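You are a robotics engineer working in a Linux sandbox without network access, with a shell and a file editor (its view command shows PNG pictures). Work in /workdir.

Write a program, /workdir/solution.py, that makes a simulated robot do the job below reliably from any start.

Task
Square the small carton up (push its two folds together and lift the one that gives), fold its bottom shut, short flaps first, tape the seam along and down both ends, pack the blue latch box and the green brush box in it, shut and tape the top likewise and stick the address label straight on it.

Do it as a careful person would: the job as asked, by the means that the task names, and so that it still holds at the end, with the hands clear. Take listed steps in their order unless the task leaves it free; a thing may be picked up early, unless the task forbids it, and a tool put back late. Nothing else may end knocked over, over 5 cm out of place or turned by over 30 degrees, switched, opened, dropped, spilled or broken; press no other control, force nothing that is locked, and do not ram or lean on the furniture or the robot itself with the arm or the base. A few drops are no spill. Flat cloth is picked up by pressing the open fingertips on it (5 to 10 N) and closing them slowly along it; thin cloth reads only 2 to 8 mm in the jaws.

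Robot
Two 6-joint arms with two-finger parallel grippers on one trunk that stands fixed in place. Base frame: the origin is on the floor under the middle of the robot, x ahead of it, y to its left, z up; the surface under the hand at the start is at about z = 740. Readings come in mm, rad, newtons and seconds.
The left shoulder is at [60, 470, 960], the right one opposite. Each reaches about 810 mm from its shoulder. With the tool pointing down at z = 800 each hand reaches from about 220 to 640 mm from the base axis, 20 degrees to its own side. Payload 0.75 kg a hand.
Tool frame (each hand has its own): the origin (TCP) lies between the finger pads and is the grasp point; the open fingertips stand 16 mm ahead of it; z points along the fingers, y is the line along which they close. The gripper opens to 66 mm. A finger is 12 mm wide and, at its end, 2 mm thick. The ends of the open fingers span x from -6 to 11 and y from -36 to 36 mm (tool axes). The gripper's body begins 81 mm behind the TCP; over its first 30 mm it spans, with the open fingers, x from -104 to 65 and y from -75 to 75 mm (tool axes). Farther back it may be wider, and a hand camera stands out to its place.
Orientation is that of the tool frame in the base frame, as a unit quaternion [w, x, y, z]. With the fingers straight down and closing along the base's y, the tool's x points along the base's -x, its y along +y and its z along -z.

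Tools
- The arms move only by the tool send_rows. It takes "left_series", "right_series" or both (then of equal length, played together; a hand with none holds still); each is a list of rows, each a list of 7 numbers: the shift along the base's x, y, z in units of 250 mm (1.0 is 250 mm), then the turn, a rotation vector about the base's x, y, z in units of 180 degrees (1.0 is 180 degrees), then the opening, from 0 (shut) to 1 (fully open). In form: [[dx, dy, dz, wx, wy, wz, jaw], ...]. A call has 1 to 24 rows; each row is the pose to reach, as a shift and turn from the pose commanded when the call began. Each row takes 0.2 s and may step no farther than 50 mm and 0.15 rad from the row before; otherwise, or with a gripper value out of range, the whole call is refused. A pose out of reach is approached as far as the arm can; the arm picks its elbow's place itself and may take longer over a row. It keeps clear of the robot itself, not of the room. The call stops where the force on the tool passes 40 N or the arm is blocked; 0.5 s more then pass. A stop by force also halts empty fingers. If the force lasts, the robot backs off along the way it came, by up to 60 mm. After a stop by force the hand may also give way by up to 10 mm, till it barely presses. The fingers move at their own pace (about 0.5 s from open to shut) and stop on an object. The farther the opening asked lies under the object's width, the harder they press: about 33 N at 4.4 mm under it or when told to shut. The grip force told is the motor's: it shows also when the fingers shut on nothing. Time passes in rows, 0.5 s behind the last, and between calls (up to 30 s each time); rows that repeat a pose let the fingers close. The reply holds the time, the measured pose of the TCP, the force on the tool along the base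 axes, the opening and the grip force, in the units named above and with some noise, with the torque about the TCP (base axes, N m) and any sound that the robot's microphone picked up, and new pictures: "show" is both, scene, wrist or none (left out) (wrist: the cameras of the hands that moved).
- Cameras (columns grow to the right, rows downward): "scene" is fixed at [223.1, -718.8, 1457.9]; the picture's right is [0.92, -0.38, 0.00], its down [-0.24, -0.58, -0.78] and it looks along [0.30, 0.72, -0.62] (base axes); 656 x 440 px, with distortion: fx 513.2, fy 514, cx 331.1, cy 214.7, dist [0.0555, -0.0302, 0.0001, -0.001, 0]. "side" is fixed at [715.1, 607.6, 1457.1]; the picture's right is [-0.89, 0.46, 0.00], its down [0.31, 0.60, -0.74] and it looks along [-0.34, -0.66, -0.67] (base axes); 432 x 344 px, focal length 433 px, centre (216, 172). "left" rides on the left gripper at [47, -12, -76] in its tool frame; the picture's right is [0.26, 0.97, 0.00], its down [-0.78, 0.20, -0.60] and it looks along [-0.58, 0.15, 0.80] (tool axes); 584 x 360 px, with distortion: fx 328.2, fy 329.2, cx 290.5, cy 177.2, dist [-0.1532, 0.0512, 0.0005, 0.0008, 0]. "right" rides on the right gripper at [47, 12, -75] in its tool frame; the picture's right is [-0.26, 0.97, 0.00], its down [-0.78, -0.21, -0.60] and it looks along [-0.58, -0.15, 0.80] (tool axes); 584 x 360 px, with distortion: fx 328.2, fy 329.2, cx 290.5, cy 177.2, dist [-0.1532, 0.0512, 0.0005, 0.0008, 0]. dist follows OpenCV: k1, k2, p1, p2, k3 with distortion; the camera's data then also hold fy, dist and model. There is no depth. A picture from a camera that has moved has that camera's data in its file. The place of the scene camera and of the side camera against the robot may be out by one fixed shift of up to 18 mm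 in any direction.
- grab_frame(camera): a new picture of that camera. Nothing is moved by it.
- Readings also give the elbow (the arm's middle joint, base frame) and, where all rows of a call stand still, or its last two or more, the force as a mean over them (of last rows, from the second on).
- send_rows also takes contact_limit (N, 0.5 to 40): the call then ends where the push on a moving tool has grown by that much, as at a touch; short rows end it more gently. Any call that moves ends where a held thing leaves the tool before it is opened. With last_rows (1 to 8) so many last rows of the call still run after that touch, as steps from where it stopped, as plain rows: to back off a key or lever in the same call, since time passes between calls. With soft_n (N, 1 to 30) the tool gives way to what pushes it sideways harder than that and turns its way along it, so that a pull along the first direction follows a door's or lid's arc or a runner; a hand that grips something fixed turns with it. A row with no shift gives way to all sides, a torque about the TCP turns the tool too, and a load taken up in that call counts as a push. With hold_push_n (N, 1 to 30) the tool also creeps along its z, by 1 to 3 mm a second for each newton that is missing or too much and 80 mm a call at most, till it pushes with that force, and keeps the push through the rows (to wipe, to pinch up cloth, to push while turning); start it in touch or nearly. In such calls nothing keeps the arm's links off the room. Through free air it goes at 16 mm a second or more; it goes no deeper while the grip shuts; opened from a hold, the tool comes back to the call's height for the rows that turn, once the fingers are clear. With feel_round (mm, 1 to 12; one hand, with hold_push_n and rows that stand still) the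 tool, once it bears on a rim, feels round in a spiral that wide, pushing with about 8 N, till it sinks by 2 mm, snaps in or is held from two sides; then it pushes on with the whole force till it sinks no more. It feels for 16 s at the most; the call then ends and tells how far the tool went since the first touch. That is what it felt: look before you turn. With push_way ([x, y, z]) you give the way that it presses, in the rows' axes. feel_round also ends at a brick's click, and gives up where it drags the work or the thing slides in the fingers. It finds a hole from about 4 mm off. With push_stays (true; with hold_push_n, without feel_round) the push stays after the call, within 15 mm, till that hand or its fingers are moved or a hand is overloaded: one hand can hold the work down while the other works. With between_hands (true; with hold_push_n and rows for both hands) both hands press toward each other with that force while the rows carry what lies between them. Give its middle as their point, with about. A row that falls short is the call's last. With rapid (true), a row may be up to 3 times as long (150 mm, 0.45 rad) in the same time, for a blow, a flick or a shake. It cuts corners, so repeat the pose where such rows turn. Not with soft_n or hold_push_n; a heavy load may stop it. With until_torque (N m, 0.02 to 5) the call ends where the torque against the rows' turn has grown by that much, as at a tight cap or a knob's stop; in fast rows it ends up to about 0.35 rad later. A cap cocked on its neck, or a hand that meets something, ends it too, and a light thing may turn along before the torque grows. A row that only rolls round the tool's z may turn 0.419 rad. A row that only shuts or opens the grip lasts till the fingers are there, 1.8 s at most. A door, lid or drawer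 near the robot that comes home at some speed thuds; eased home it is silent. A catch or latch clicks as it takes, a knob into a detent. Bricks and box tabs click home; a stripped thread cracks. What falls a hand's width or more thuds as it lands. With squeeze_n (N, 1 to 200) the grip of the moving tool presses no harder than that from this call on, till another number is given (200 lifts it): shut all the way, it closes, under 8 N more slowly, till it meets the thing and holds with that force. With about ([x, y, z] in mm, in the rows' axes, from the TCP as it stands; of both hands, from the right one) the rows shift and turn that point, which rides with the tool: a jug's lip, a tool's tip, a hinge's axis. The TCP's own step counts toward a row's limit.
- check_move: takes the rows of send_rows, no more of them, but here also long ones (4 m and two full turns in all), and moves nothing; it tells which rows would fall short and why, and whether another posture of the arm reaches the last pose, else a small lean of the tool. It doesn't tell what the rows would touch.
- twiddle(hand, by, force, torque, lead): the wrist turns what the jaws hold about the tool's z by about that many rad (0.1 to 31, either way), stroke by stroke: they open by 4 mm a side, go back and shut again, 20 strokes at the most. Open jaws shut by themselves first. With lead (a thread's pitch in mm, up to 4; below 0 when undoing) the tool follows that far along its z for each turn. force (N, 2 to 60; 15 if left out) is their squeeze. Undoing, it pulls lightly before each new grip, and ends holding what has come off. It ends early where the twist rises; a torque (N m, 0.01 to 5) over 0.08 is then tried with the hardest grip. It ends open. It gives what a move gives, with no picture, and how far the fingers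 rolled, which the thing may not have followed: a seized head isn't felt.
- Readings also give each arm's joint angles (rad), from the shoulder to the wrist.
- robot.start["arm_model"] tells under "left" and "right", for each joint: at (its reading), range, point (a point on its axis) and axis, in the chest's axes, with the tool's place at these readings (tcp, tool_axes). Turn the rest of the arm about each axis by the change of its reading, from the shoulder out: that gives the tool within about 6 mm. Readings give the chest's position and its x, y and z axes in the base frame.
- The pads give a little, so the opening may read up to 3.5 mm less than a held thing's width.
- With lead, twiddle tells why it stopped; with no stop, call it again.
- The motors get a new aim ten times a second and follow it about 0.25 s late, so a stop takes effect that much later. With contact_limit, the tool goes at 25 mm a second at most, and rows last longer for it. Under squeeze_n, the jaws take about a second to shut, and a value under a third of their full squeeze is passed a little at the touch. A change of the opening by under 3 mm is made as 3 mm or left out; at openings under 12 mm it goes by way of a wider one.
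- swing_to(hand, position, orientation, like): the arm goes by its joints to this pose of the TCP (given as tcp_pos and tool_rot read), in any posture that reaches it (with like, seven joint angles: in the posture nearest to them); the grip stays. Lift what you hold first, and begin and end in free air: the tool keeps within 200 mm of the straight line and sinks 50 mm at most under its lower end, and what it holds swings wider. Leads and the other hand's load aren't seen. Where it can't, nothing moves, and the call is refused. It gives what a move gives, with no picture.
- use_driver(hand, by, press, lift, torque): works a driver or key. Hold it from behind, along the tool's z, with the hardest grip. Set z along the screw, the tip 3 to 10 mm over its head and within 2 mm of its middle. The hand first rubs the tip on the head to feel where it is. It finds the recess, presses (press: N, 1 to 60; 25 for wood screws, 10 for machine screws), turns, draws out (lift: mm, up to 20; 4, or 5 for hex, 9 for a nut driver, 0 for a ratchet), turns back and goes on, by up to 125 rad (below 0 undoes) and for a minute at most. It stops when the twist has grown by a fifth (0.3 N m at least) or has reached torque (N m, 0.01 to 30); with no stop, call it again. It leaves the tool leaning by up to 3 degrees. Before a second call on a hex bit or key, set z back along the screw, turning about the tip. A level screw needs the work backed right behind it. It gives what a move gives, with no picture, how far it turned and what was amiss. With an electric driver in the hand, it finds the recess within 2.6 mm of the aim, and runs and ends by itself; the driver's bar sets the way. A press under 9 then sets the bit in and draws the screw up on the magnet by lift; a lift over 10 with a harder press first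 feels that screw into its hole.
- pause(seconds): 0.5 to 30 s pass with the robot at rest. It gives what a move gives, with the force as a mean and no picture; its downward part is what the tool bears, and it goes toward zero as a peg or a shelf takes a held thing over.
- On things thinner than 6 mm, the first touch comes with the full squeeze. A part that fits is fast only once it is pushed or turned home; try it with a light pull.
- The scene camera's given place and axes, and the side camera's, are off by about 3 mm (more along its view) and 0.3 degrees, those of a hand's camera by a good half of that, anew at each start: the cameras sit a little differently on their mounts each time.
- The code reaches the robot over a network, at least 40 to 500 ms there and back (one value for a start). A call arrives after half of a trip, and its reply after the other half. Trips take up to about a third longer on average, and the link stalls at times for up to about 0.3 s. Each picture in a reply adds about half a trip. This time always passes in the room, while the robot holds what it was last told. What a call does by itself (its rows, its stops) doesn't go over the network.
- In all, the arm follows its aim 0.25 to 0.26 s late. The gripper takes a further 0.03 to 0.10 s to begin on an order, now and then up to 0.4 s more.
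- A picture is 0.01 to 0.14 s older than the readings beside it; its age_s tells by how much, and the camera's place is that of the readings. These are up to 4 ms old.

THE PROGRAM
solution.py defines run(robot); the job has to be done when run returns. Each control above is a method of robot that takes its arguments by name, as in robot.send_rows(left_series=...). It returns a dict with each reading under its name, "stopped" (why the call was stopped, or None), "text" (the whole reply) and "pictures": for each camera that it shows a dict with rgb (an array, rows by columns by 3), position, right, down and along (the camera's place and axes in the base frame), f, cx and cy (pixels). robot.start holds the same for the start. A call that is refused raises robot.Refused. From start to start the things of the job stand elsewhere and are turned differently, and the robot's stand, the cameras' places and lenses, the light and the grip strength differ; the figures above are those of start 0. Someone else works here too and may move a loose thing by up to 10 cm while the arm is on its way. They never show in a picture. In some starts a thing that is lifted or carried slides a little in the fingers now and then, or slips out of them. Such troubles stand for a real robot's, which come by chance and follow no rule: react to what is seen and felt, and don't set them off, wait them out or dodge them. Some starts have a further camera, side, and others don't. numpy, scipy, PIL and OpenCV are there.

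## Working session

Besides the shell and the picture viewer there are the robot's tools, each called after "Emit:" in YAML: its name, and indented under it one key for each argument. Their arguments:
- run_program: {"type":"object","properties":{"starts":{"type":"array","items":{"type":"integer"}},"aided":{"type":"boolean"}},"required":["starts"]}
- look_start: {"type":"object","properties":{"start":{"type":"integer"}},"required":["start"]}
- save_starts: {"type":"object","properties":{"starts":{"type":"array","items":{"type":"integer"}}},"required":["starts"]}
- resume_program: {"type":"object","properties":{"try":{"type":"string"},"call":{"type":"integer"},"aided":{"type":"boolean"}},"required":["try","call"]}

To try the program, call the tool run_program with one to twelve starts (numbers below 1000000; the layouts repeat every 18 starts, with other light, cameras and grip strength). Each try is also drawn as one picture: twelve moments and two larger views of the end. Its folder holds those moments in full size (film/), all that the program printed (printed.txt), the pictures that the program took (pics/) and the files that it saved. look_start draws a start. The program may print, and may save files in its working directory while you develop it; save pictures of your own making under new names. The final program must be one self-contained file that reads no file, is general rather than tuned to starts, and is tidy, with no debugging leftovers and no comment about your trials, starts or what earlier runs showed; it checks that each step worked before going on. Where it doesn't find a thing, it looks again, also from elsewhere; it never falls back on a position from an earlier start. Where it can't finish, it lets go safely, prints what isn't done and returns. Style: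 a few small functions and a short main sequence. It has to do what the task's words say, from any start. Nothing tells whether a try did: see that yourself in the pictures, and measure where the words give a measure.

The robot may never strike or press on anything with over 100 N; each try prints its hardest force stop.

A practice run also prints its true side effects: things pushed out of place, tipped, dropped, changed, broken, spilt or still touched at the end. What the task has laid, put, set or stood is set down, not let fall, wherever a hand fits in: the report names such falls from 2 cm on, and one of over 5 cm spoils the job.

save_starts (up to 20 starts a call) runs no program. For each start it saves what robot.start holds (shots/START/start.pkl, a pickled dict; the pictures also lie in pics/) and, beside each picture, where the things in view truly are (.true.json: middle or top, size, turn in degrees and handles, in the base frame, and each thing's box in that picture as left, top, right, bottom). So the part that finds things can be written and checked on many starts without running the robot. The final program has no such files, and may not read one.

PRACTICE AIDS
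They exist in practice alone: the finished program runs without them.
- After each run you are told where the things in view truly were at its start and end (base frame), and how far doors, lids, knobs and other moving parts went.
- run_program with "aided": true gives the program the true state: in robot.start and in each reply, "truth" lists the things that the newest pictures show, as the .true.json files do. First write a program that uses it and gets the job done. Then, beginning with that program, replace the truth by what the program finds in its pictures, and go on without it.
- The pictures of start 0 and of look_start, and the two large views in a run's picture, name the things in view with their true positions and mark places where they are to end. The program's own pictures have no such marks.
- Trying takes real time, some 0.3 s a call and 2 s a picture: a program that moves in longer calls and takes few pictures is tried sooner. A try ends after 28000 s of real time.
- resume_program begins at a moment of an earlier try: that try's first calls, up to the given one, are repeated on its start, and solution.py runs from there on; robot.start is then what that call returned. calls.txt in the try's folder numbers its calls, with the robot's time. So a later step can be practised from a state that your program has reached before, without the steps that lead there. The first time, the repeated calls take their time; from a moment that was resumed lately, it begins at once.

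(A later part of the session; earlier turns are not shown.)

```bash
cd /workdir && cat src/e_job.py
```

```text
# ---------------------------------------------------------------- the boxes

def take_box(b, kind):
    """Lifts a box with the left hand; gives it headed as it is held, and the hand's lean."""
    def hover(box):
        pose = box_pose(*plan_grip(b, box), 75)
        return moved(pose, 25 * pose[1][:, 0])

    if b.tries:
        locate(b, ['left'], b.found[kind.name])
    check(b.found[CARTON].kind is LYING or b.things[CARTON].distance(b.found[kind.name].centre) > 0, f'the {kind.name} is out of reach')
    box, lean = plan_grip(b, approach(b, 'left', b.found[kind.name], hover))
    b.move({'left': box_pose(box, lean, 35)}, 20)
    b.trim('left')
    b.move({'left': box_pose(box, lean)}, 12)
    check(2 * box.half[2] - 6 < b.grip('left', 0) < 2 * box.half[1] + 3, f'the {kind.name} is not in the fingers')
    note(b, box)
    b.take_up('left', kind.name)
    b.shift({'left': 60 * Z}, 15)
    return box, lean


def set_box(b, lean, height, spot, cant=0.):
    """Lowers the box from a height onto a spot, lets go of it and comes up again."""
    def over(up):
        return {'left': box_pose(spot, lean, up, cant)}

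    arm = b.left
    b.travel(over(height))
    b.move(over(0.6 * height))
    b.trim('left')
    b.move(over(12), 15)
    b.move(over(-1), 4)
    check(arm.gap > 2 * spot.half[2] - 6 and arm.miss[2] < 20, f'the {spot.kind.name} has not got to its place')
    b.release('left', (arm.gap + 7) / SPAN)
    b.move(over(25), 8)
    b.move(over(height), 20)
    note(b, spot)


def park(b, box, lean):
    set_box(b, lean, 70, plan_parking(b, box, lean))


def make_room(b):
    """Chooses where to work, and moves the boxes out of the way."""
    b.work, b.packing = plan_work(b)
    traffic = traffic_of(b)
    for kind in sorted(SEATS, key=lambda kind: -b.found[kind.name].centre[1]):
        if min(parking_margins(b, *plan_grip(b, b.found[kind.name]), traffic)) < 12:
            park(b, *take_box(b, kind))
    b.home('left')


def packed(b, kind):
    """Looks into the carton; gives the box if it lies there."""
    carton, colour = b.found[CARTON], kind.colours.split('/')[0]
    inside = kind._replace(colours=colour + ' table white/tan orange', shape=lambda: kind.shape() + 2 * BOARD * Z)
    spot = seat(carton, kind)[0]
    views = look(b, ['left'], spot.centre, 330)
    box, seen = recognise(views, made(inside, spot.place))
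    if seen and agreement(views, colour + '/tan', solids_of(box))[0] > 0.6 and carton.distance(box.points()) < 0:
        return box
    return None


def centre_box(b, box, kind):
    """Slides a packed box along the floor to the middle, out of the way of the short flaps."""
    def over(along, up):
        return {'left': box_pose(spot.block((along, aside, 0), spot.half), LEAN, up, cant)}

    spot, cant = seat(b.found[CARTON], kind)
    off, aside = np.clip(spot.local(box.centre)[:2], (-20, -4), (20, 4))
    jaw = (2 * spot.half[1] + 12) / SPAN
    b.travel(over(off / 2, 185), {'left': jaw})
    b.move(over(off / 2, 110))
    b.trim('left')
    b.move(over(off / 2, 2), 12)
    b.grip('left', 0)
    b.move(over(-off / 2, 2), 3)
    b.grip('left', jaw)
    b.move(over(-off / 2, 185), 15)


def pack(b, kind):
    carton = b.found[CARTON]
    b.home('right')
    if not (b.tries and packed(b, kind)):
        box, lean = take_box(b, kind)
        if lean != LEAN:
            park(b, box, lean)
            box, lean = take_box(b, kind)
        set_box(b, lean, 185, *seat(carton, kind))
    for _ in range(3):
        box = packed(b, kind)
        check(box, f'the {kind.name} does not lie in the carton')
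        if np.abs(carton.local(box.points())[:, 0]).max() < 54:
            break
        centre_box(b, box, kind)
    b.things.pop(kind.name, None)


# ---------------------------------------------------------------- squaring the carton up

def drag(b):
    """Slides and turns the flat carton under the right fingertips to where both hands can work on it."""
    for enough in (12, 10, 8, 6, 3, 0):
        carton = locate(b, ['right'], b.found[CARTON])
        margin = min(squaring_margins(b, carton))
        if carton.angles[0] > 8 or margin > enough:
            return carton
        goal, reachable = plan_squaring(b, carton)
        if margin > reachable - 16 + enough:
            return carton
        R, lag = tilt(bearing(carton.centre - SHOULDER['right']), 0), 9 * unit(goal.at(75) - carton.at(75, 0, 0.1))
        b.travel({'right': tip(carton.at(75, 0, 50), R)})
        b.move({'right': tip(carton.at(75, 0, 9), R)}, 8, push={'right': -9 * Z})
        b.move({'right': tip(goal.at(75, 0, 9) + lag * (1, 1, 0), rot(Z, goal.heading - carton.heading) @ R)}, 8)
        b.shift({'right': 40 * Z}, 10, push={'right': 0 * Z})
        note(b, goal)
    raise Failed('the carton does not slide to where the hands can square it up')


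def keep_level(b, level, finger=FOLD_FINGER, within=0.7):
    for _ in range(3):
        off = level - b.right.where(finger)[2]
        if abs(off) > within:
            b.shift({'right': 0.9 * off * Z}, 5)


def raise_fold(b, carton, higher):
    """Pushes the two folds together and lifts the one that gives, until the walls stand. False if it does not give."""
    def both(angle, out=0., up=0., left=0.):
        return {'left': stop_pose(carton, out, left), 'right': fold_pose(carton, angle, out, up)}

    def pushing(force, down=4):
        return {'left': force * carton.along - down * Z, 'right': -force * carton.along}

    start = carton.angles[0] if carton.angles[0] > 8 else 2
    b.travel(both(start, 14, 70, 80), {'left': 0, 'right': 1})
    b.move(both(start, 12, 8, 15))
    b.trim(*HANDS)
    if start == 2:
        b.move(both(0, 12, -BOARD), 5, push={'left': -4 * Z, 'right': -8 * Z})
        level = b.right.where(FOLD_FINGER)[2] + 8.7 + higher
        b.move(both(2, 6, level - TABLE - 8.7), 5, push=pushing(0))
        keep_level(b, level)
        b.shift({h: 6 * SIDE[h] * carton.along for h in HANDS}, 4, push=pushing(8))
        keep_level(b, level)
        b.shift({h: 0 * Z for h in HANDS}, push=pushing(20))
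        keep_level(b, level)
        b.move(both(13), 4)
    else:
        b.move(both(start, 12, -8), 8)
        b.move(both(start, 0, -8), 4, push=pushing(4))
    for angle in range(30, 91, 15):
        if angle > start + 5:
            b.move(both(angle, 0, -4), 8, push=pushing(6))
        if angle == 45 and np.linalg.norm(b.right.where(FOLD_FINGER) - b.left.where()) > 362:
            b.move(both(2, 2, 0), 8, push=pushing(4))
            b.move(both(2, 20, 30, 30), push=pushing(0, 0))
            return False
    return True


def bend_walls(b, carton):
    """Pushes the walls past square and holds them down there, so that they spring back to square."""
    b.move({'right': fold_pose(carton, 90, 0, -4, 10)}, 8, push={'right': -14 * Z - 2 * carton.along})
    b.shift({'left': 40 * Z - 30 * carton.along}, push={'left': 0 * Z})
    note(b, bent(carton, 90))
    b.home('left')
    b.move({'right': [fold_pose(carton, angle, lean=8) for angle in (100, 110, 120)]}, 8, push={'right': -10 * Z})
    b.move({'right': bend_pose(carton, 122, -33)}, 4, push={'right': -12 * Z})
    low = bend_pose(carton, 135, -40)
    b.move({'right': low}, 5, push={'right': -8 * Z})
    keep_level(b, (low[0] + low[1] @ TOP_FINGER)[2], TOP_FINGER, 2)
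    b.wait(6)
    b.move({'right': [bend_pose(carton, *p) for p in ((120, -25), (105, 0), (90, 20, 20))]}, 6, push={'right': 0 * Z})
    b.shift({'right': 45 * Z})


def square_up(b):
    for higher in (0, 2, -2, 4, -3.5, 1, 0):
        carton = drag(b)
        if raise_fold(b, carton, higher):
            bend_walls(b, carton)
            check(abs(locate(b, HANDS, bent(carton, 90)).angles[0] - 90) < 12, 'the carton does not stay square')
            return
        b.home('left')
    raise Failed('neither fold of the carton gives')


def carton_of(b):
    """The carton; after a failure it is looked for anew."""
    return locate(b, HANDS, b.found[CARTON]) if b.tries else b.found[CARTON]


def stand_up(b):
    """Takes the lying carton by a bottom flap and stands it on its top flaps."""
    carton = carton_of(b)
    if carton.kind is LYING:
        b.home('left')
        b.travel({'right': pinch_pose(carton, 100, 12)}, {'right': 1})
        b.trim('right')
        b.move({'right': [pinch_pose(carton, 8, 12), pinch_pose(carton)]}, 15)
        check(1 < b.grip('right', 0) < 6, 'the flap is not in the fingers')
        b.take_up('right', CARTON)
        lifted = moved(pinch_pose(carton), 50 * Z)
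        high = vec(max(380, lifted[0][0] - 40), -160, 1035)
        b.move({'right': [lifted] + [(high, rot(-carton.along, pitch) @ lifted[1]) for pitch in (45, 90)]
                + [hang_pose(b.work, up) for up in (110, 20)]}, 15)
        b.trim('right')
        b.move({'right': hang_pose(b.work, -1)}, 6)
        b.release('right', 0.6)
        note(b, bent(b.work, 90, 0, 0, 0, 0))
        b.shift({'right': 120 * Z})
    locate(b, HANDS, b.found[CARTON])


# ---------------------------------------------------------------- the flaps

def splay(b, place):
    """Pinches both long flaps, carries the carton to a place by them and bends them outward, out of the way."""
    def both(carton, *way):
        return {h: [splay_pose(carton, h, *p) for p in way] for h in HANDS}

    carton = carton_of(b)
    bend = -carton.angles[[1, 3]].mean()
    b.travel({h: splay_pose(carton, h, bend, 52) for h in HANDS}, {h: 0.9 for h in HANDS})
    b.trim(*HANDS)
    b.move(both(carton, (bend, 0)), 15)
    b.move(both(carton, *3 * [(bend, 0)]), jaws={h: 0 for h in HANDS})
    check(all(1 < arm.gap < 6 for arm in b.arm.values()), 'the long flaps are not in the fingers')
    b.move(both(carton, (0, 0), (0, 8)), 12)
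    b.move(both(place, (0, 8), (0, 0)), 12)
    note(b, made(carton.kind, place.place, [90, -40, 0, -40, 0]))
    b.move(both(place, *((bend, 0) for bend in (15, 30, 45, 60, SPLAY))), 12)
    b.wait(1)
    b.move(both(place, (60, 0), (42, 0)), 12)
    b.move(both(place, (42, 0), (42, 0)), jaws={h: 0.5 for h in HANDS})
    b.move(both(place, (42, 50), (15, 90)))
    carton = locate(b, HANDS, b.found[CARTON])
    check(max(carton.angles[[1, 3]]) < -22, 'the long flaps do not stay out')


def crease(b, carton, hand, skew=0.):
    """Pushes a short flap in and squeezes it against its wall, so that it stays in; the other hand keeps the carton square."""
    def push(speed, *points):
        b.move({hand: [crease_pose(carton, hand, *p) for p in points]}, speed, push={hand: -3.5 * Z})
        return b.arm[hand].miss[2] < 11

    b.move({hand: crease_pose(carton, hand, -22, 55)}, 20)
    push(10, (0, 55), (25, 48), (42, 28))
    for more in (1, 4, -3, 7):
        if b.left.jaw == 0:
            b.move({'left': hold_pose(carton, 0, -more * np.sign(skew))}, 3)
        if push(8, (46, 0), (44, -18)):
            break
        push(10, (42, 28))
    else:
        raise Failed('a short flap does not go in')
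    check(push(10, (42, -26), (36, -37)) and b.grip(hand, 17 / SPAN) < 26, 'a short flap does not fold down')
    b.wait(2)
    b.move({hand: crease_pose(carton, hand, 59, -18)}, 6, {hand: 1}, {hand: 0 * Z})


def fold_short_flaps(b, carton, place):
    """Slides the carton to a place by one short flap, if that still stands, and folds first the other and then that one."""
    skew = carton.angles[0] - 90
    b.travel({'left': hold_pose(carton, 60, skew)}, {'left': 1})
    if carton.angles[4] < 25:
        b.trim('left')
        b.move({'left': hold_pose(carton, 0, skew)}, 20)
        check(1 < b.grip('left', 0) < 6, 'the short flap is not in the fingers')
        b.move({'left': hold_pose(place, 0, skew)}, 8)
        carton = note(b, carton.to(place.place))
    b.travel({'right': crease_pose(carton, 'right', -22, 95)}, {'right': 1})
    crease(b, carton, 'right', skew)
    b.grip('left', 1)
    b.move({'left': [hold_pose(carton, 50), crease_pose(carton, 'left', -22, 95)]})
    crease(b, carton, 'left')
    b.move({h: [crease_pose(carton, h, *p) for p in ((52, 10), (25, 95))] for h in HANDS}, 15)


def fold_long_flaps(b):
    def both(*way):
        return {h: [push_pose(carton, h, *p) for p in way] for h in HANDS}

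    carton = locate(b, HANDS, bent(b.found[CARTON], 90, -40, 92, -40, 92))
    check(min(carton.angles[[2, 4]]) > 70, 'a short flap has sprung up')
    b.travel({h: moved(push_pose(carton, h, -65, 70), 90 * Z + 30 * SIDE[h] * carton.across) for h in HANDS}, {h: 0 for h in HANDS})
    b.trim(*HANDS)
    b.move(both((-68, 95), (-62, 60)), 20)
    b.move(both(*((bend, 55) for bend in range(-45, 46, 15))), 12)
    b.move(both(*((bend, 50) for bend in (60, 75, 90, 100))), 10)
    b.wait(1)
    b.move(both((60, 50), (35, 55), (10, 120)), 15)
    carton = locate(b, HANDS, bent(carton, 90, 52, 92, 52, 92))
    check(min(carton.angles[[1, 3]]) > 25, 'the long flaps do not fold in')


def shut(b):
    """Folds the short flaps in, then the long ones."""
    carton = carton_of(b)
    if min(carton.angles[[2, 4]]) < 70:
        fold_short_flaps(b, carton, b.work if carton.kind is INVERTED else upright(b.work))
    fold_long_flaps(b)


# ---------------------------------------------------------------- the tape

def free_side(b, poses):
    """The way round in which the right hand has more room at the fallen gun."""
    side, margin = best((1, -1), lambda side: (b.room('right', pose, SPAN, [GUN.name]) for pose in poses(side)), 50)
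    check(margin > -5, 'the tape gun has fallen out of reach')
    return side


def topple_gun(b, gun):
    """Pinches the roll of the gun that stands on edge, and tips it over toward the side that it should lie on."""
    def pinching(side, angle=0., up=0.):
        return swung((reel.mean(axis=0) + (40 + up) * Z, frame(-Z, side * face)), foot, rot(np.cross(face, Z), angle))

    reel = solids_of(gun)[0]
    face, foot = unit(reel[1] - reel[0]), vec(*reel[::2, :2].mean(axis=0), TABLE)
    side = free_side(b, lambda side: [pinching(side), pinching(side, 36)])
    b.travel({'right': pinching(side, 0, 70)}, {'right': 1})
    b.trim('right')
    b.move({'right': pinching(side)}, 10)
    check(b.grip('right', 0) > 40, 'the roll of tape is not in the fingers')
    b.move({'right': [pinching(side, angle) for angle in (12, 24, 36)]}, 8)
    b.grip('right', 1)
    b.move({'right': pinching(side, 36, 90)}, 10)


def turn_gun_over(b, gun):
    """Lifts the overturned gun by the end of its handle until it hangs, and lays it down the other way, at its place."""
    arm, home = b.right, b.fallen[GUN.name]
    side = free_side(b, lambda side: [handle_pose(gun, side), handle_pose(home, -side)])
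    b.travel({'right': handle_pose(gun, side, 0, 70)}, {'right': 1})
    b.trim('right')
    b.move({'right': handle_pose(gun, side)}, 10)
    check(15 < b.grip('right', 0) < 27, 'the tape gun is not in the fingers')
    b.take_up('right', GUN.name)
    arm.load, arm.origin = grid((-50, 50), (-50, 50), [285]), handle_pose(home, -side)
    b.move({'right': [handle_pose(gun, side, *p) for p in ((25, 10), (45, 30), (50, 70))] + [dangle_pose(gun, side)]}, 10)
    b.travel({'right': dangle_pose(home, -side)})
    b.move({'right': [handle_pose(home, -side, *p) for p in ((55, 60), (58, 0), (40, 0), (20, 0), (0, 0))]}, 8)
    b.release('right', 1)
    b.move({'right': handle_pose(home, -side, 0, 100)}, 15)
    note(b, home)


def right_gun(b):
    """Finds the fallen gun and gets it to lie as it should."""
    for _ in range(4):
        gun = find_gun(b)
        if gun.kind is GUN:
            return free_side(b, lambda _: [rest_pose(gun)])
        (turn_gun_over if gun.kind is OVERTURNED else topple_gun)(b, gun)
    raise Failed('the tape gun does not lie on its side again')


def take_gun(b):
    """Lifts the gun in an easy grip, so that it swings down until its handle bears on the hand, and then grips hard."""
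    if GUN.name in b.fallen:
        right_gun(b)
    arm, gun = b.right, approach(b, 'right', b.found[GUN.name], lambda gun: rest_pose(gun, 140, 90))
    b.move({'right': rest_pose(gun, 55)}, 25)
    b.trim('right')
    b.move({'right': rest_pose(gun)}, 10)
    b.grip('right', 0, squeeze_n=14)
    check(17 < b.grip('right', 0) < 27, 'the tape gun is not in the fingers')
    b.take_up('right', GUN.name)
    b.found[GUN.name] = b.fallen.pop(GUN.name, gun)
    arm.origin = rest_pose(b.found[GUN.name])
    hold_gun(b, GRIP)
    b.move({'right': rest_pose(gun, 180)}, 8)
    b.grip('right', 0, squeeze_n=200)


def hold_gun(b, grip):
    arm, b.grasp = b.right, grip
    arm.load, arm.mass, arm.point = ((points - grip[0]) @ grip[1] for points in (GUN_HULL, GUN_MASS, 0))
    arm.weight = GUN_WEIGHT


def gauge_gun(b, carton):
    """Holds the gun up at the carton's end, and has the left camera see along the seam how it sits in the hand."""
    def grip(x):
        return GRIP[0] + (x[0], 0, x[1]), rot(Y, x[2]) @ GRIP[1]

    def shape(x):
        return p + (solids - grip(x)[0]) @ grip(x)[1] @ R.T

    b.travel({'right': tape_pose(carton, -165, 45, 100)})
    solids, (p, R), target = held_gun(), b.right.pose, carton.at(-185, 0, TOP + 130)
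    for aside in (-9, -14, -4):
        views = look(b, ['left'], target, 320, 68, aside + side_toward('left', target, -carton.along), 0)
        x = fit(views, HELD_GUN, shape, np.zeros(3), vec(6, 4, 2.5)) if views else None
        if views and np.greater(agreement(views, HELD_GUN, shape(x)), (0.5, 200)).all():
            return hold_gun(b, grip(x))
    raise Failed('the tape gun does not sit in the hand as it should')


def put_back(b, hand):
    """Sets what a hand holds down where it belongs."""
    arm = b.arm[hand]
    name, origin = arm.holds, arm.origin
    b.shift({hand: 40 * Z}, 5, push={hand: 0 * Z})
    b.travel({hand: moved(origin, 175 * Z)})
    b.move({hand: moved(origin, 20 * Z)}, 8)
    arm.weight = 0
    b.move({hand: origin}, 5)
    b.release(hand, 1)
    note(b, b.found[name])
    b.move({hand: moved(origin, -90 * origin[1][:, 2])}, 20)


def tidy_gun(b):
    """If the gun has slipped out of the hand, takes it back to its place."""
    if GUN.name in b.fallen:
        take_gun(b)
        put_back(b, 'right')
        b.home('right')


def roll(b, carton, way, along=0., down=0., speed=4):
    """Takes the gun's roller through (along, up, pitch), pushing as hard as told or as the grip bears.
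    Gives how far along and up it has got."""
    arm = b.right
    while abs(along) > 4 and abs(prying(way[-1][2], along, down, b.grasp)) > 46 * arm.squeeze:
        along *= 0.97
    poses = [tape_pose(carton, *p, flex(prying(p[2], along, down, b.grasp), arm.squeeze), b.grasp) for p in way]
    b.move({'right': poses}, speed, push={'right': along * carton.along - down * Z})
    p, R = arm.pose
    axle = R @ b.grasp[1][2]
    return carton.local(p + rot(axle, flex(arm.torque @ axle, arm.squeeze)) @ R @ arm.point)[::2] - (0, TOP)


def hold_down(b, pose, jaw):
    b.move({'left': moved(pose, 15 * Z)}, 10)
    b.move({'left': pose}, 5, {'left': jaw}, {'left': -16 * Z})
    check(abs(b.left.miss[2]) < 7, 'the long flaps do not lie flat')


def start_tape(b, carton, skew):
    """Rolls the tape up the right-hand wall, until it is heard to unwind twice, and draws it onto the seam.
    The gun points at the wall as far as there is room, so that it can push hard."""
    wall, b.heard = end_of(carton, 'right', skew), ''
    pitch, _ = best((140, 130, 120, 110), lambda pitch: wall_margins(b, wall, pitch), 10)
    for force, down in ((6, 54), (7.5, 58), (9, 58)):
        roll(b, wall, [(-150, -down, pitch)], speed=15)
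        b.trim('right')
        roll(b, wall, [(-124, -down, pitch)], force)
        b.wait(1)
        roll(b, wall, [(-124, -5, pitch)], force)
        if b.heard.count('rip') > 1:
            break
        roll(b, wall, [(-150, -8, pitch)])
    check(b.heard.count('rip') > 1, 'the tape does not stick')
    roll(b, wall, [(-124, -5, 110)], 3, speed=8)
    roll(b, carton, [(-122, 10, 105), (-114, 18, 100), (-103, 17, 98)], 2)
    roll(b, carton, [(-94, 12, 98)], 1, 8)
    roll(b, carton, [(-50, 12, 100)], 2, 8, 5)


def draw_tape(b, carton):
    """Draws the tape along the seam and feels its way over the edge; gives how far along and up that edge is."""
    roll(b, carton, [(30, 12, 92)], 0, 8, 10)
    roll(b, carton, [(75, 12, 50)], 0, 7, 10)
    _, top = roll(b, carton, [(100, 12, 31)], 0, 5, 6)
    along, level = 108, 12
    while along < 160:
        drop = top - roll(b, carton, [(along, level, 31)], 0, 5)[1]
        if drop > 23:
            return along, top
        along, level = (along + 2, level - 5) if drop > 6 else (along + 5, level)
    raise Failed('the roller does not get over the edge')


def cut_tape(b, carton, along, top):
    """Rolls the tape down the left-hand wall, and tips the gun until its blade bears and the tape is heard to part."""
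    b.heard = ''
    along, _ = roll(b, carton, [(along - 3, top - 24, 31)], -6)
    along, _ = roll(b, carton, [(along, top - 52, 31)], -6, 0, 5)
    for down in (43, 34, 49):
        roll(b, carton, [(along, top - down, 35)], -5, 0, 5)
        for pitch in (47, 54, 61, 68):
            roll(b, carton, [(along, top - down, pitch)], -4, 0, 6)
            if b.heard.endswith('snap'):
                roll(b, carton, [(along + 10, top - down - 4, pitch), (along + 35, top - down, pitch)], speed=5)
                return
    raise Failed('the tape is not cut')


def tape_shows(b, hand, carton):
    """Whether a hand's camera sees tape, redder or glossier than card, from the seam's middle to well down that hand's end."""
    def tone(along, down, across):
        points = [carton.at(SIDE[hand] * along, across + a, TOP - down - d) for a, d in grid(range(-8, 9, 4), (-1, 0, 1))]
        pixels = view.project(np.array(points))
        return np.median(sample(tones, pixels, 1)) if sample(np.uint8(view.free), pixels).all() else np.nan

    target = carton.at(SIDE[hand] * LONG / 2, 0, 15)
    side = side_toward(hand, target, -SIDE[hand] * carton.along)
    spots = [(along, 0) for along in range(103, 0, -20)] + [(LONG / 2 + BOARD, down) for down in (15, 28)]
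    for view in look(b, [hand], target, 260, 48, 0.75 * side):
        tones = cv2.blur(np.log(view.rgb) @ (1.25, -1, 0), (3, 3))
        if any(tone(*spot, 0) < (tone(*spot, -45) + tone(*spot, 45)) / 2 + 0.042 for spot in spots):
            return False
    return True


def is_taped(b):
    carton = locate(b, HANDS, b.found[CARTON])
    return min(carton.angles[[1, 3]]) > 68 and all(tape_shows(b, hand, carton) for hand in HANDS)


def tape(b):
    """Tapes the seam along and down both ends, while the left hand holds the flaps down."""
    if b.tries and is_taped(b):
        return
    carton = b.found[CARTON]
    skew = np.clip(carton.angles[0] - 90, -2.5, 2.5)
    b.home('left')
    take_gun(b)
    gauge_gun(b, carton)
    b.travel({'left': roof_pose(carton, 85)}, {'left': 1})
    b.trim('left')
    hold_down(b, roof_pose(carton), 0.5)
    carton = note(b, bent(carton, 90, 90, 90, 90, 90))
    start_tape(b, carton, skew)
    b.shift({'left': 25 * Z}, 10, push={'left': 0 * Z})
    b.shift({'left': 30 * Z + 50 * carton.along + 40 * carton.across}, 25)
    b.travel({'left': side_pose(carton, 50, 30)}, {'left': 0})
    hold_down(b, side_pose(carton), 0)
    cut_tape(b, end_of(carton, 'left', skew), *draw_tape(b, carton))
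    b.shift({'left': 25 * Z}, 10, push={'left': 0 * Z})
    b.shift({'left': 60 * Z + 130 * carton.across + 30 * carton.along}, 30, {'left': 1})
    b.home('left')
    put_back(b, 'right')
    check(is_taped(b), 'the tape does not run along the seam and down both ends')


# ---------------------------------------------------------------- turning the carton over

def turn_over(b):
    """Clamps the carton between two opposite edges, turns it onto its bottom and carries it to where it is packed."""
    def both(*way):
        return {h: [clamp_pose(carton, h, *p) for p in way] for h in HANDS}

    def pressing(force, yaw=0):
        return {h: -SIDE[h] * force * flat(carton.heading - diagonal + yaw) for h in HANDS}

    carton, diagonal = carton_of(b), bearing((LONG / 2 + BOARD, WIDE / 2 + BOARD))
    if carton.kind is INVERTED:
        b.travel({h: clamp_pose(carton, h, 940, 0, 45, 60) for h in HANDS}, {h: 1 for h in HANDS})
        b.move(both((844, 0, 30, 45)), 20)
        b.trim(*HANDS)
        b.move(both((844, 0, 30, 2)), 6, push=pressing(14))
        b.move(both((870, 0, 30, 2)), 8)
        b.move(both((955, 0, 10), (955, 90, 0)), 11)
        b.move(both((955, 180, -10), (835, 180, -35, 2, -10)), 11, push=pressing(14, -10))
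        b.move(both((812, 180, -35, 2, -10)), 5)
        b.move(both((814, 180, -35, 12, -10)), 6, push=pressing(0))
        b.move(both((816, 180, -35, 50, -10), (960, 180, -55, 60, -10)))
        carton = made(UPRIGHT, carton.place - (0, 0, 2 * diagonal + 10), [90, 0, 0, 0, 0])
    carton = locate(b, HANDS, carton)
    b.home('left')
    b.travel({'right': carry_pose(carton, 70)}, {'right': 0.8})
    b.move({'right': carry_pose(carton)}, 15)
    check(1 < b.grip('right', 0) < 6, 'the flap is not in the fingers')
    way = [carry_pose(carton.to(place), 12) for place in np.linspace(carton.place, b.packing.place, 4)]
    b.move({'right': way + [carry_pose(b.packing)]}, 15)
    b.grip('right', 0.6)
    b.shift({'right': 70 * Z})
    locate(b, HANDS, carton.to(b.packing.place))


# ---------------------------------------------------------------- the label

def peel_label(b):
    """Pinches the label's free end and peels it off the feeder; gives the hand that has it."""
    hand, pitch = plan_label(b, b.found[LABEL.name])
    b.home(*HANDS)
    label = approach(b, hand, b.found[LABEL.name], lambda label: peel_pose(label, pitch, -45, 60), 0.7)
    b.move({hand: peel_pose(label, pitch, -30, 0)}, 15)
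    b.trim(hand)
    b.move({hand: peel_pose(label, pitch, 0, -3)}, 10)
    b.move({hand: peel_pose(label, pitch, 0, 7)}, 3, {hand: 0.15})
    b.grip(hand, 0)
    b.take_up(hand, LABEL.name)
    b.move({hand: peel_pose(label, pitch, 10, 40)}, 5)
    b.move({hand: peel_pose(label, pitch, 20, 130)}, 8)
    return hand


def stick_label(b):
    """Lays the label lengthwise on a top flap, free end first, and dabs it down with the other hand."""
    def dab(along):
        b.move({other: dab_pose(carton, hand, along, 18)}, 15)
        b.move({other: dab_pose(carton, hand, along)}, 4, push={other: -6 * Z})

    def lift():
        b.shift({other: 22 * Z}, 8, push={other: 0 * Z})

    carton, hand = carton_of(b), peel_label(b)
    other = OTHER[hand]
    b.travel({hand: lay_pose(carton, hand, 40, 120)})
    b.move({hand: lay_pose(carton, hand, 25, 65)}, 12)
    b.trim(hand)
    b.move({hand: [lay_pose(carton, hand, *p) for p in ((25, 50), (32, 35), (37, 20), (39, 7))]}, 5)
    b.travel({other: dab_pose(carton, hand, -35, 70)}, {other: 0})
    b.trim(other)
    for along in (-40, -15):
        dab(along)
        lift()
    dab(0)
    b.move({hand: lay_pose(carton, hand, 39, 9)}, 5)
    b.release(hand, 0.15)
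    b.move({hand: [lay_pose(carton, hand, 50, 9), lay_pose(carton, hand, 75, 12)]}, 4)
    b.move({hand: lay_pose(carton, hand, 150, 60)}, 20)
    b.home(hand)
    for along in (25, 48):
        lift()
        dab(along)
    b.shift({other: 60 * Z}, 15, push={other: 0 * Z})
    label = locate(b, [other], made(STUCK, (*carton.at(0, 35 * SIDE[hand])[:2], carton.heading)))
    b.home(other)
    check(abs(label.heading - carton.heading) < 8, 'the label is stuck on askew')


# ---------------------------------------------------------------- the job

def let_go(b):
    """Sets down what the hands hold and takes them clear."""
    for hand, arm in b.arm.items():
        if not arm.holds:
            b.release(hand, min(1, (arm.gap + 12) / SPAN))
            b.move({hand: moved(arm.goal, 50 * Z - 40 * arm.goal[1][:, 2])}, 15, push={hand: 0 * Z})
            b.home(hand)
    for hand, arm in b.arm.items():
        if arm.holds:
            put_back(b, hand)
            b.home(hand)


JOB = (('find the things', survey),
       ('make room', make_room),
       ('square the carton up', square_up),
       ('stand it on its head', stand_up),
       ('open the bottom out', lambda b: splay(b, b.work)),
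       ('fold the bottom shut', shut),
       ('tape the bottom', tape),
       ('put the tape gun back', tidy_gun),
       ('turn the carton over', turn_over),
       ('open the top out', lambda b: splay(b, b.packing)),
       ('pack the blue box', lambda b: pack(b, BLUE)),
       ('pack the green box', lambda b: pack(b, GREEN)),
       ('fold the top shut', shut),
       ('tape the top', tape),
       ('stick the label on', stick_label),
       ('put the tape gun back', tidy_gun))
```

```bash
cd /workdir && cat src/d_plan.py; cat src/f_run.py
```

```text
# ---------------------------------------------------------------- the hands' poses at the work
# A standing carton points its length to the left hand's end; the left hand also has the side that lies across.

FOLD_FINGER, TOP_FINGER = vec(2.5, -33, TIP), vec(2.5, 33, TIP)
TOP = HINGE[0] + BOARD                                   # the shut flaps' face, from the carton's middle
GRIP = vec(-193, 31, -11), rot(Y, -52) @ frame(-Z, -Y)   # the hand on the hanging tape gun, in the gun's axes
GUN_MASS, GUN_WEIGHT = vec(-115, 48, 0), 4.5
GUN_HULL = np.array([(*(centre + radius * flat(a)[:2]), side) for side in (-29, 29) for a in range(0, 360, 45)
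                     for centre, radius in (((-104, 59), 57), ((-5, 5), 22), ((-283, 33), 14))])
SPLAY = 69                                               # how far the long flaps are bent outward
LEAN = 12                                                # of the hand that packs a box
SEATS = {BLUE: 35, GREEN: -35}                           # across the carton; the short flaps swing past the boxes' ends


def stop_pose(carton, out=0., up=0.):
    """The left fingertips on the table, against the flat carton's left fold."""
    return tip(carton.at(-LONG / 2 - 2 - out, 0, up - BOARD), tilt(carton.heading, 40, -90))


def fold_pose(carton, angle, out=0., up=0., lean=15):
    """A right finger in the groove of the fold that rises."""
    c, s, _ = flat(angle)
    return tip(carton.at(LONG / 2 + WIDE * c + out, 0, WIDE * s + up), tilt(carton.heading + 180, lean, 90), FOLD_FINGER)


def bend_pose(carton, angle, along, up=0.):
    """The other finger on the wall that has become the top, with the first one lifted out of the groove."""
    return tip(carton.at(along, 0, WIDE * flat(angle)[1] + BOARD + up), tilt(carton.heading + 180, -3, 90), TOP_FINGER)


def pinch_pose(carton, out=0., pitch=0.):
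    """The right hand on the upper bottom flap of the lying carton; pitched, it keeps its body off the plinth."""
    c, s, _ = flat(carton.angles[0])
    return carton.at(WIDE * c, 58 + out, WIDE * s + BOARD / 2 + pitch), rot(-carton.along, pitch) @ frame(-carton.across, -Z)


def hang_pose(carton, up=0.):
    """The same grip on the standing carton."""
    return carton.at(0, -(WIDE + BOARD) / 2, 58 + up), frame(-Z, carton.across)


def carry_pose(carton, up=0.):
    return tip(carton.at(0, -(WIDE + BOARD) / 2, HINGE[0] + 30 + up), frame(-Z, -carton.across))


def splay_pose(carton, hand, bend, up=0.):
    """Pinching a long flap that is bent outward."""
    s = SIDE[hand]
    pose = tip(carton.at(35 * s, s * (WIDE + BOARD) / 2, HINGE[0] + 44 + up), leaning(s * carton.along, 22, carton.across))
    return swung(pose, carton.at(0, s * WIDE / 2, HINGE[0]), rot(s * carton.along, bend))


def hold_pose(carton, up=0., skew=0.):
    """The left hand on its short flap, whose wall may stand askew."""
    pose = tip(carton.at(LONG / 2 + 3, 0, HINGE[1] + 42 + up), leaning(carton.along, 5 + up / 5, -carton.along))
    return swung(pose, carton.at(LONG / 2), rot(Z, skew))


def crease_pose(carton, hand, inside, up, gap=SPAN):
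    """Astride an end wall, the inner fingertip so far inside it and over the short flap's hinge."""
    out = SIDE[hand] * carton.along
    return tip(carton.at(SIDE[hand] * (LONG / 2 - inside), 0, HINGE[1] + up), leaning(out, 8, -out), vec(2.5, gap / 2, TIP))


def push_pose(carton, hand, bend, radius=55.):
    """Shut fingertips on the outside of a long flap."""
    s = SIDE[hand]
    point = carton.at(0, s * WIDE / 2, HINGE[0]) + rot(-s * carton.along, bend) @ (radius * Z + 5 * s * carton.across)
    return tip(point, tilt(carton.heading + 45 + 90 * s, 45, 180))


def roof_pose(carton, up=0.):
    """The left hand astride the seam, holding both long flaps down."""
    return tip(carton.at(10, 0, TOP + up), tilt(carton.heading + 180, 40, 180))


def side_pose(carton, up=0., out=0.):
    """The left hand holding the carton down beside the seam."""
    return tip(carton.at(10, 60 + out, TOP + up), tilt(carton.heading + 120, 42))


def rest_pose(gun, up=0., ahead=0.):
    """The right hand on the handle of the lying tape gun."""
    return gun.at(ahead - 190, -31, up - 2), leaning(-gun.along, 10, gun.across)


def handle_pose(gun, side, rise=0., up=0.):
    """The right hand on the end of the gun's handle, closing either way round, with that end raised about the roller."""
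    point = solids_of(gun)[-1, :4].mean(axis=0) + 25 * gun.along + 3 * Z - gun.centre
    return gun.centre + rot(gun.across, -rise) @ point + up * Z, leaning(-gun.along, 10 + 0.4 * rise, side * gun.across)


def dangle_pose(gun, side):
    """The same grip, with the gun hanging straight down."""
    return vec(*handle_pose(gun, side, 50)[0][:2], TABLE + 315), frame(-Z, side * gun.across)


def flex(torque, squeeze):
    """How far the gun turns in the fingers under a torque about its axle."""
    return 0.16 * torque / max(squeeze, 15)


def prying(pitch, along, down, grip=GRIP):
    """The torque about the axle with which the gun, pushed along and down, pries the fingers apart."""
    axes = rz(-math.radians(pitch))
    return (np.cross(axes @ grip[0], (along, down, 0)) + np.cross(axes @ (GUN_MASS - grip[0]), GUN_WEIGHT * Y))[2]


def tape_pose(carton, along, up, pitch, lead=0., grip=GRIP):
    """The gun's roller in line with the seam and its handle at a pitch, with the hand turned on by a lead.
    As the gun comes down it is turned a little toward the side where the hand backs it."""
    axes = np.column_stack([-carton.along, Z, -carton.across]) @ rz(-math.radians(pitch))
    backing = rot(Y, 2.5 * max(0, flat(pitch)[0]))
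    return carton.at(along, 0, TOP + up) + axes @ grip[0], axes @ backing @ rot(Z, lead) @ grip[1]


def wall_margins(b, carton, pitch):
    """Of the hand and the gun at the foot of the right-hand wall."""
    p, R = tape_pose(carton, -150, -58, pitch)
    yield b.room('right', (p, R), 22, LOOSE + (GUN.name,))
    yield b.clearance(p + (GUN_HULL - GRIP[0]) @ GRIP[1] @ R.T, LOOSE + (GUN.name,))


def end_of(carton, hand, skew):
    """The carton turned about the middle of the wall at a hand's end, as far as that wall stands askew."""
    end = SIDE[hand] * LONG / 2
    return Thing(carton.at(end) - end * flat(carton.heading + skew), carton.heading + skew)


def clamp_pose(carton, hand, level, roll, lean, out=0., yaw=0.):
    """Open jaws astride one of two opposite upright edges, rolled about the diagonal between them."""
    s, bisector = SIDE[hand], unit(carton.along + carton.across)
    corner = carton.at(LONG / 2 + BOARD, WIDE / 2 + BOARD) - carton.centre
    middle = vec(*carton.centre[:2], level)
    pose = tip(middle + s * (corner + (out - 33) * bisector), leaning(s * bisector, 90 - lean, s * np.cross(Z, bisector)))
    return swung(pose, middle, rot(Z, yaw) @ rot(corner, -roll))


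def box_pose(box, lean=LEAN, up=0., cant=0.):
    """The left hand on a box, its body leaned along the box; cant tips both across, about the box's lower edge."""
    pose = tip(box.at(0, 0, 18 - box.half[2]), leaning(box.along, lean, box.across))
    return moved(swung(pose, box.at(0, np.sign(cant) * box.half[1], -box.half[2]), rot(box.along, cant)), up * Z)


def seat(carton, kind):
    """A box in its place in the carton, and the cant that keeps the hand off the wall."""
    box = Thing(carton.at(2, SEATS[kind], kind.level + 7 - carton.centre[2]), carton.heading, made(kind, (0, 0, 0)).half, kind)
    return box, -12 * np.sign(SEATS[kind])


def label_pose(point, heading, pitch):
    """Pinching the label's end, with a finger above it and one below."""
    return tip(point, leaning(-flat(heading), 90 - pitch, Z))


def peel_pose(label, pitch, along, up):
    return label_pose(label.at(along + 17 - label.half[0], 0, up), label.heading, pitch)


def lay_pose(carton, hand, along, up):
    s = SIDE[hand]
    return label_pose(carton.at(s * along, 35 * s, TOP + up), carton.heading + 90 + 90 * s, 22)


def dab_pose(carton, hand, along, up=0.):
    """The other hand's fingertips on the label that a hand lays."""
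    s = SIDE[hand]
    return tip(carton.at(s * along, 35 * s, TOP + up), tilt(carton.heading + (-60 if s > 0 else 150), 30))


# ---------------------------------------------------------------- where to work

def best(options, margins, enough):
    """The first option with margins of at least enough, or else the one whose least margin is largest."""
    choice, top = None, -np.inf
    for option in options:
        least = enough
        for margin in margins(option):
            least = min(least, margin)
            if least <= top:
                break
        else:
            choice, top = option, least
            if top >= enough:
                break
    return choice, top


def around(thing, offsets):
    """A thing at places round its own, the nearest first."""
    return (thing.to(thing.place + d) for d in sorted(offsets, key=lambda d: np.linalg.norm(d * (1, 1, 2))))


def bent(carton, *angles):
    return made(carton.kind, carton.place, angles)


def squaring_poses(carton):
    squared = Thing(carton.centre, carton.heading, angles=[90])
    yield from (('left', stop_pose(carton, out, up), 0) for out, up in ((-15, 0), (15, 0), (20, 90)))
    yield from (('right', fold_pose(carton, angle, 12), SPAN) for angle in (2, 45, 90))
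    yield 'right', bend_pose(carton, 135, -40), SPAN
    yield from (('right', pinch_pose(squared, *p), SPAN) for p in ((0, 0), (100, 12)))


def splaying_poses(carton):
    return ((hand, splay_pose(carton, hand, *p), 0) for hand in HANDS for p in ((0, 52), (SPLAY, 0)))


def closing_poses(carton):
    for hand in HANDS:
        yield from ((hand, crease_pose(carton, hand, *p), SPAN) for p in ((-22, 95), (46, 0), (36, -38)))
        yield from ((hand, push_pose(carton, hand, *p), 0) for p in ((-68, 95), (0, 55), (100, 50)))
    yield from (('left', pose, SPAN) for pose in (roof_pose(carton), roof_pose(carton, 85), side_pose(carton), hold_pose(carton, 60)))
    yield from (('right', tape_pose(carton, *p), 22) for p in ((-150, -55, 120), (-95, 16, 98), (135, 5, 31), (160, -50, 58)))


def turning_poses(carton):
    for hand in HANDS:
        yield from ((hand, clamp_pose(carton, hand, *p), SPAN)
                    for p in ((844, 0, 30, 45), (955, 0, 10), (955, 90, 0), (955, 180, -10), (816, 180, -35, 50, -10)))


def packing_poses(carton):
    for kind in SEATS:
        box, cant = seat(carton, kind)
        yield from (('left', box_pose(box, LEAN, up, cant), SPAN) for up in (0, 185))
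    yield from splaying_poses(carton)


def labelling_poses(carton, hand):
    yield from ((hand, lay_pose(carton, hand, *p), 10) for p in ((25, 65), (39, 7), (150, 60)))
    yield from ((OTHER[hand], dab_pose(carton, hand, along), 0) for along in (-40, 48))


def working_poses(carton, hand):
    return itertools.chain(closing_poses(carton), closing_poses(upright(carton)), turning_poses(carton),
                           splaying_poses(carton), labelling_poses(upright(carton), hand))


def upright(carton):
    return Thing((*carton.centre[:2], ON_BOTTOM), carton.heading, carton.half, UPRIGHT, carton.angles)


def footprint(carton):
    """Points round where a standing carton is worked on and turned."""
    return np.array([vec(*carton.centre[:2], z) + 140 * flat(a) for a in range(0, 360, 10) for z in (760, 810)])


def swept(carton):
    """Points of a lying carton, flat and bent over."""
    places = grid(range(-215, 261, 25), range(-127, 128, 23))
    return np.array([carton.at(a, c, max(0, -0.85 * (a + LONG / 2))) for a, c in places])


LOOSE = (CARTON, BLUE.name, GREEN.name)


def plan_work(b):
    """Where the carton is best shut and taped, and where packed."""
    def margins(carton, poses, inset):
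        yield carton.centre[0] - b.front - inset
        yield b.clearance(footprint(carton), LOOSE)
        yield from (b.room(hand, pose, gap, LOOSE + (GUN.name,)) for hand, pose, gap in poses)
        yield from wall_margins(b, upright(carton), 120)

    hand, _ = plan_label(b, b.found[LABEL.name])
    offsets = grid(range(-90, 91, 10), range(-120, 121, 10), range(-14, 15, 7))
    work, _ = best(around(made(INVERTED, (370, -65, 137), [90]), offsets), lambda c: margins(c, working_poses(c, hand), 80), 10)
    packing, _ = best(around(upright(work), offsets[offsets[:, 2] == 0]), lambda c: margins(c, packing_poses(c), 70), 20)
    return work, packing


def squaring_margins(b, carton):
    yield carton.at(75)[0] - b.front - 60
    yield from (b.room(hand, pose, gap, LOOSE) for hand, pose, gap in squaring_poses(carton))
    yield b.clearance(swept(carton), LOOSE) - 5


def plan_squaring(b, carton):
    """The nearest place at which both hands can square the carton up, and the least margin there."""
    offsets = grid(range(-240, 141, 12), range(-120, 241, 12), range(-35, 36, 7))
    return best(around(carton, offsets), lambda place: squaring_margins(b, place), 16)


def plan_grip(b, box):
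    """The box headed to the end toward which the hand leans, and how far it leans."""
    options = [(box.to(box.place + (0, 0, flip)), lean) for lean in (LEAN, 0, -12, 24, -24, 36, -36, 45) for flip in (0, 180)]
    return best(options, lambda o: (b.room('left', box_pose(*o, up), SPAN, [box.kind.name]) for up in (0, 60)), 8)[0]


def traffic_of(b):
    """Points, low over the table, that the hands and the carton have yet to pass."""
    poses, points = [*working_poses(b.work, 'left'), *packing_poses(b.packing)], [footprint(b.work), footprint(b.packing)]
    carton = b.found[CARTON]
    if carton.kind is LYING:
        squaring, _ = plan_squaring(b, carton)
        poses += squaring_poses(squaring)
        points += [swept(squaring), bounds(carton).points(12)]
    points = np.vstack(points + [hull(pose, gap) for _, pose, gap in poses])
    return points[points[:, 2] < 830]


def parking_margins(b, spot, lean, traffic):
    """What is there now counts for more than what may pass later."""
    corners, own = spot.points(5), [CARTON, spot.kind.name]
    yield min(corners[:, 0].min() - b.front, b.edge - corners[:, 1].max()) + 12
    yield 4 * (b.clearance(corners, own) - 8)
    yield 8 + spot.distance(traffic) / 2
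    opened = bounds(bent(b.packing, 90, -45, 0, -45, 0))
    for pose in (box_pose(spot, *p) for p in ((LEAN, 0), (LEAN, 120), (lean, 0))):
        yield min(4 * (b.room('left', pose, SPAN, own) - 8), opened.distance(hull(pose, SPAN)))


def plan_parking(b, box, lean):
    """The nearest place for a box that is out of the way and from which it can be packed."""
    spots = grid(range(b.front + 25, 640, 15), range(-40, b.edge - 20, 15), range(0, 360, 30)) - box.place
    spots[:, 2] = nearest(spots[:, 2], 0, 360)
    traffic = traffic_of(b)
    return best(around(box, spots), lambda spot: parking_margins(b, spot, lean, traffic), 20)[0]


def plan_label(b, label):
    """The hand that takes the label, and its pitch."""
    options = [(hand, pitch) for hand in HANDS for pitch in (55, 62, 48)]
    return best(options, lambda o: (b.room(o[0], peel_pose(label, o[1], *p), 46, [LABEL.name, 'feeder']) for p in ((0, 0), (20, 130))), 8)[0]
def attempt(b, name, step):
    """Does a step; after a failure the hands let go, and it is tried anew."""
    for b.tries in range(4):
        try:
            step(b)
            return True
        except (Failed, b.robot.Refused) as trouble:
            print(f'Trying to {name}: {trouble}.')
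        for _ in range(3):
            with contextlib.suppress(Failed, b.robot.Refused):
                let_go(b)
                break
    return False


def run(robot):
    b = Body(robot)
    for done, (name, step) in enumerate(JOB):
        if not attempt(b, name, step):
            print('Not done:', '; '.join(name for name, _ in JOB[done:]))
            return
    b.home(*HANDS)
    print('The carton is packed, taped and labelled.')
```

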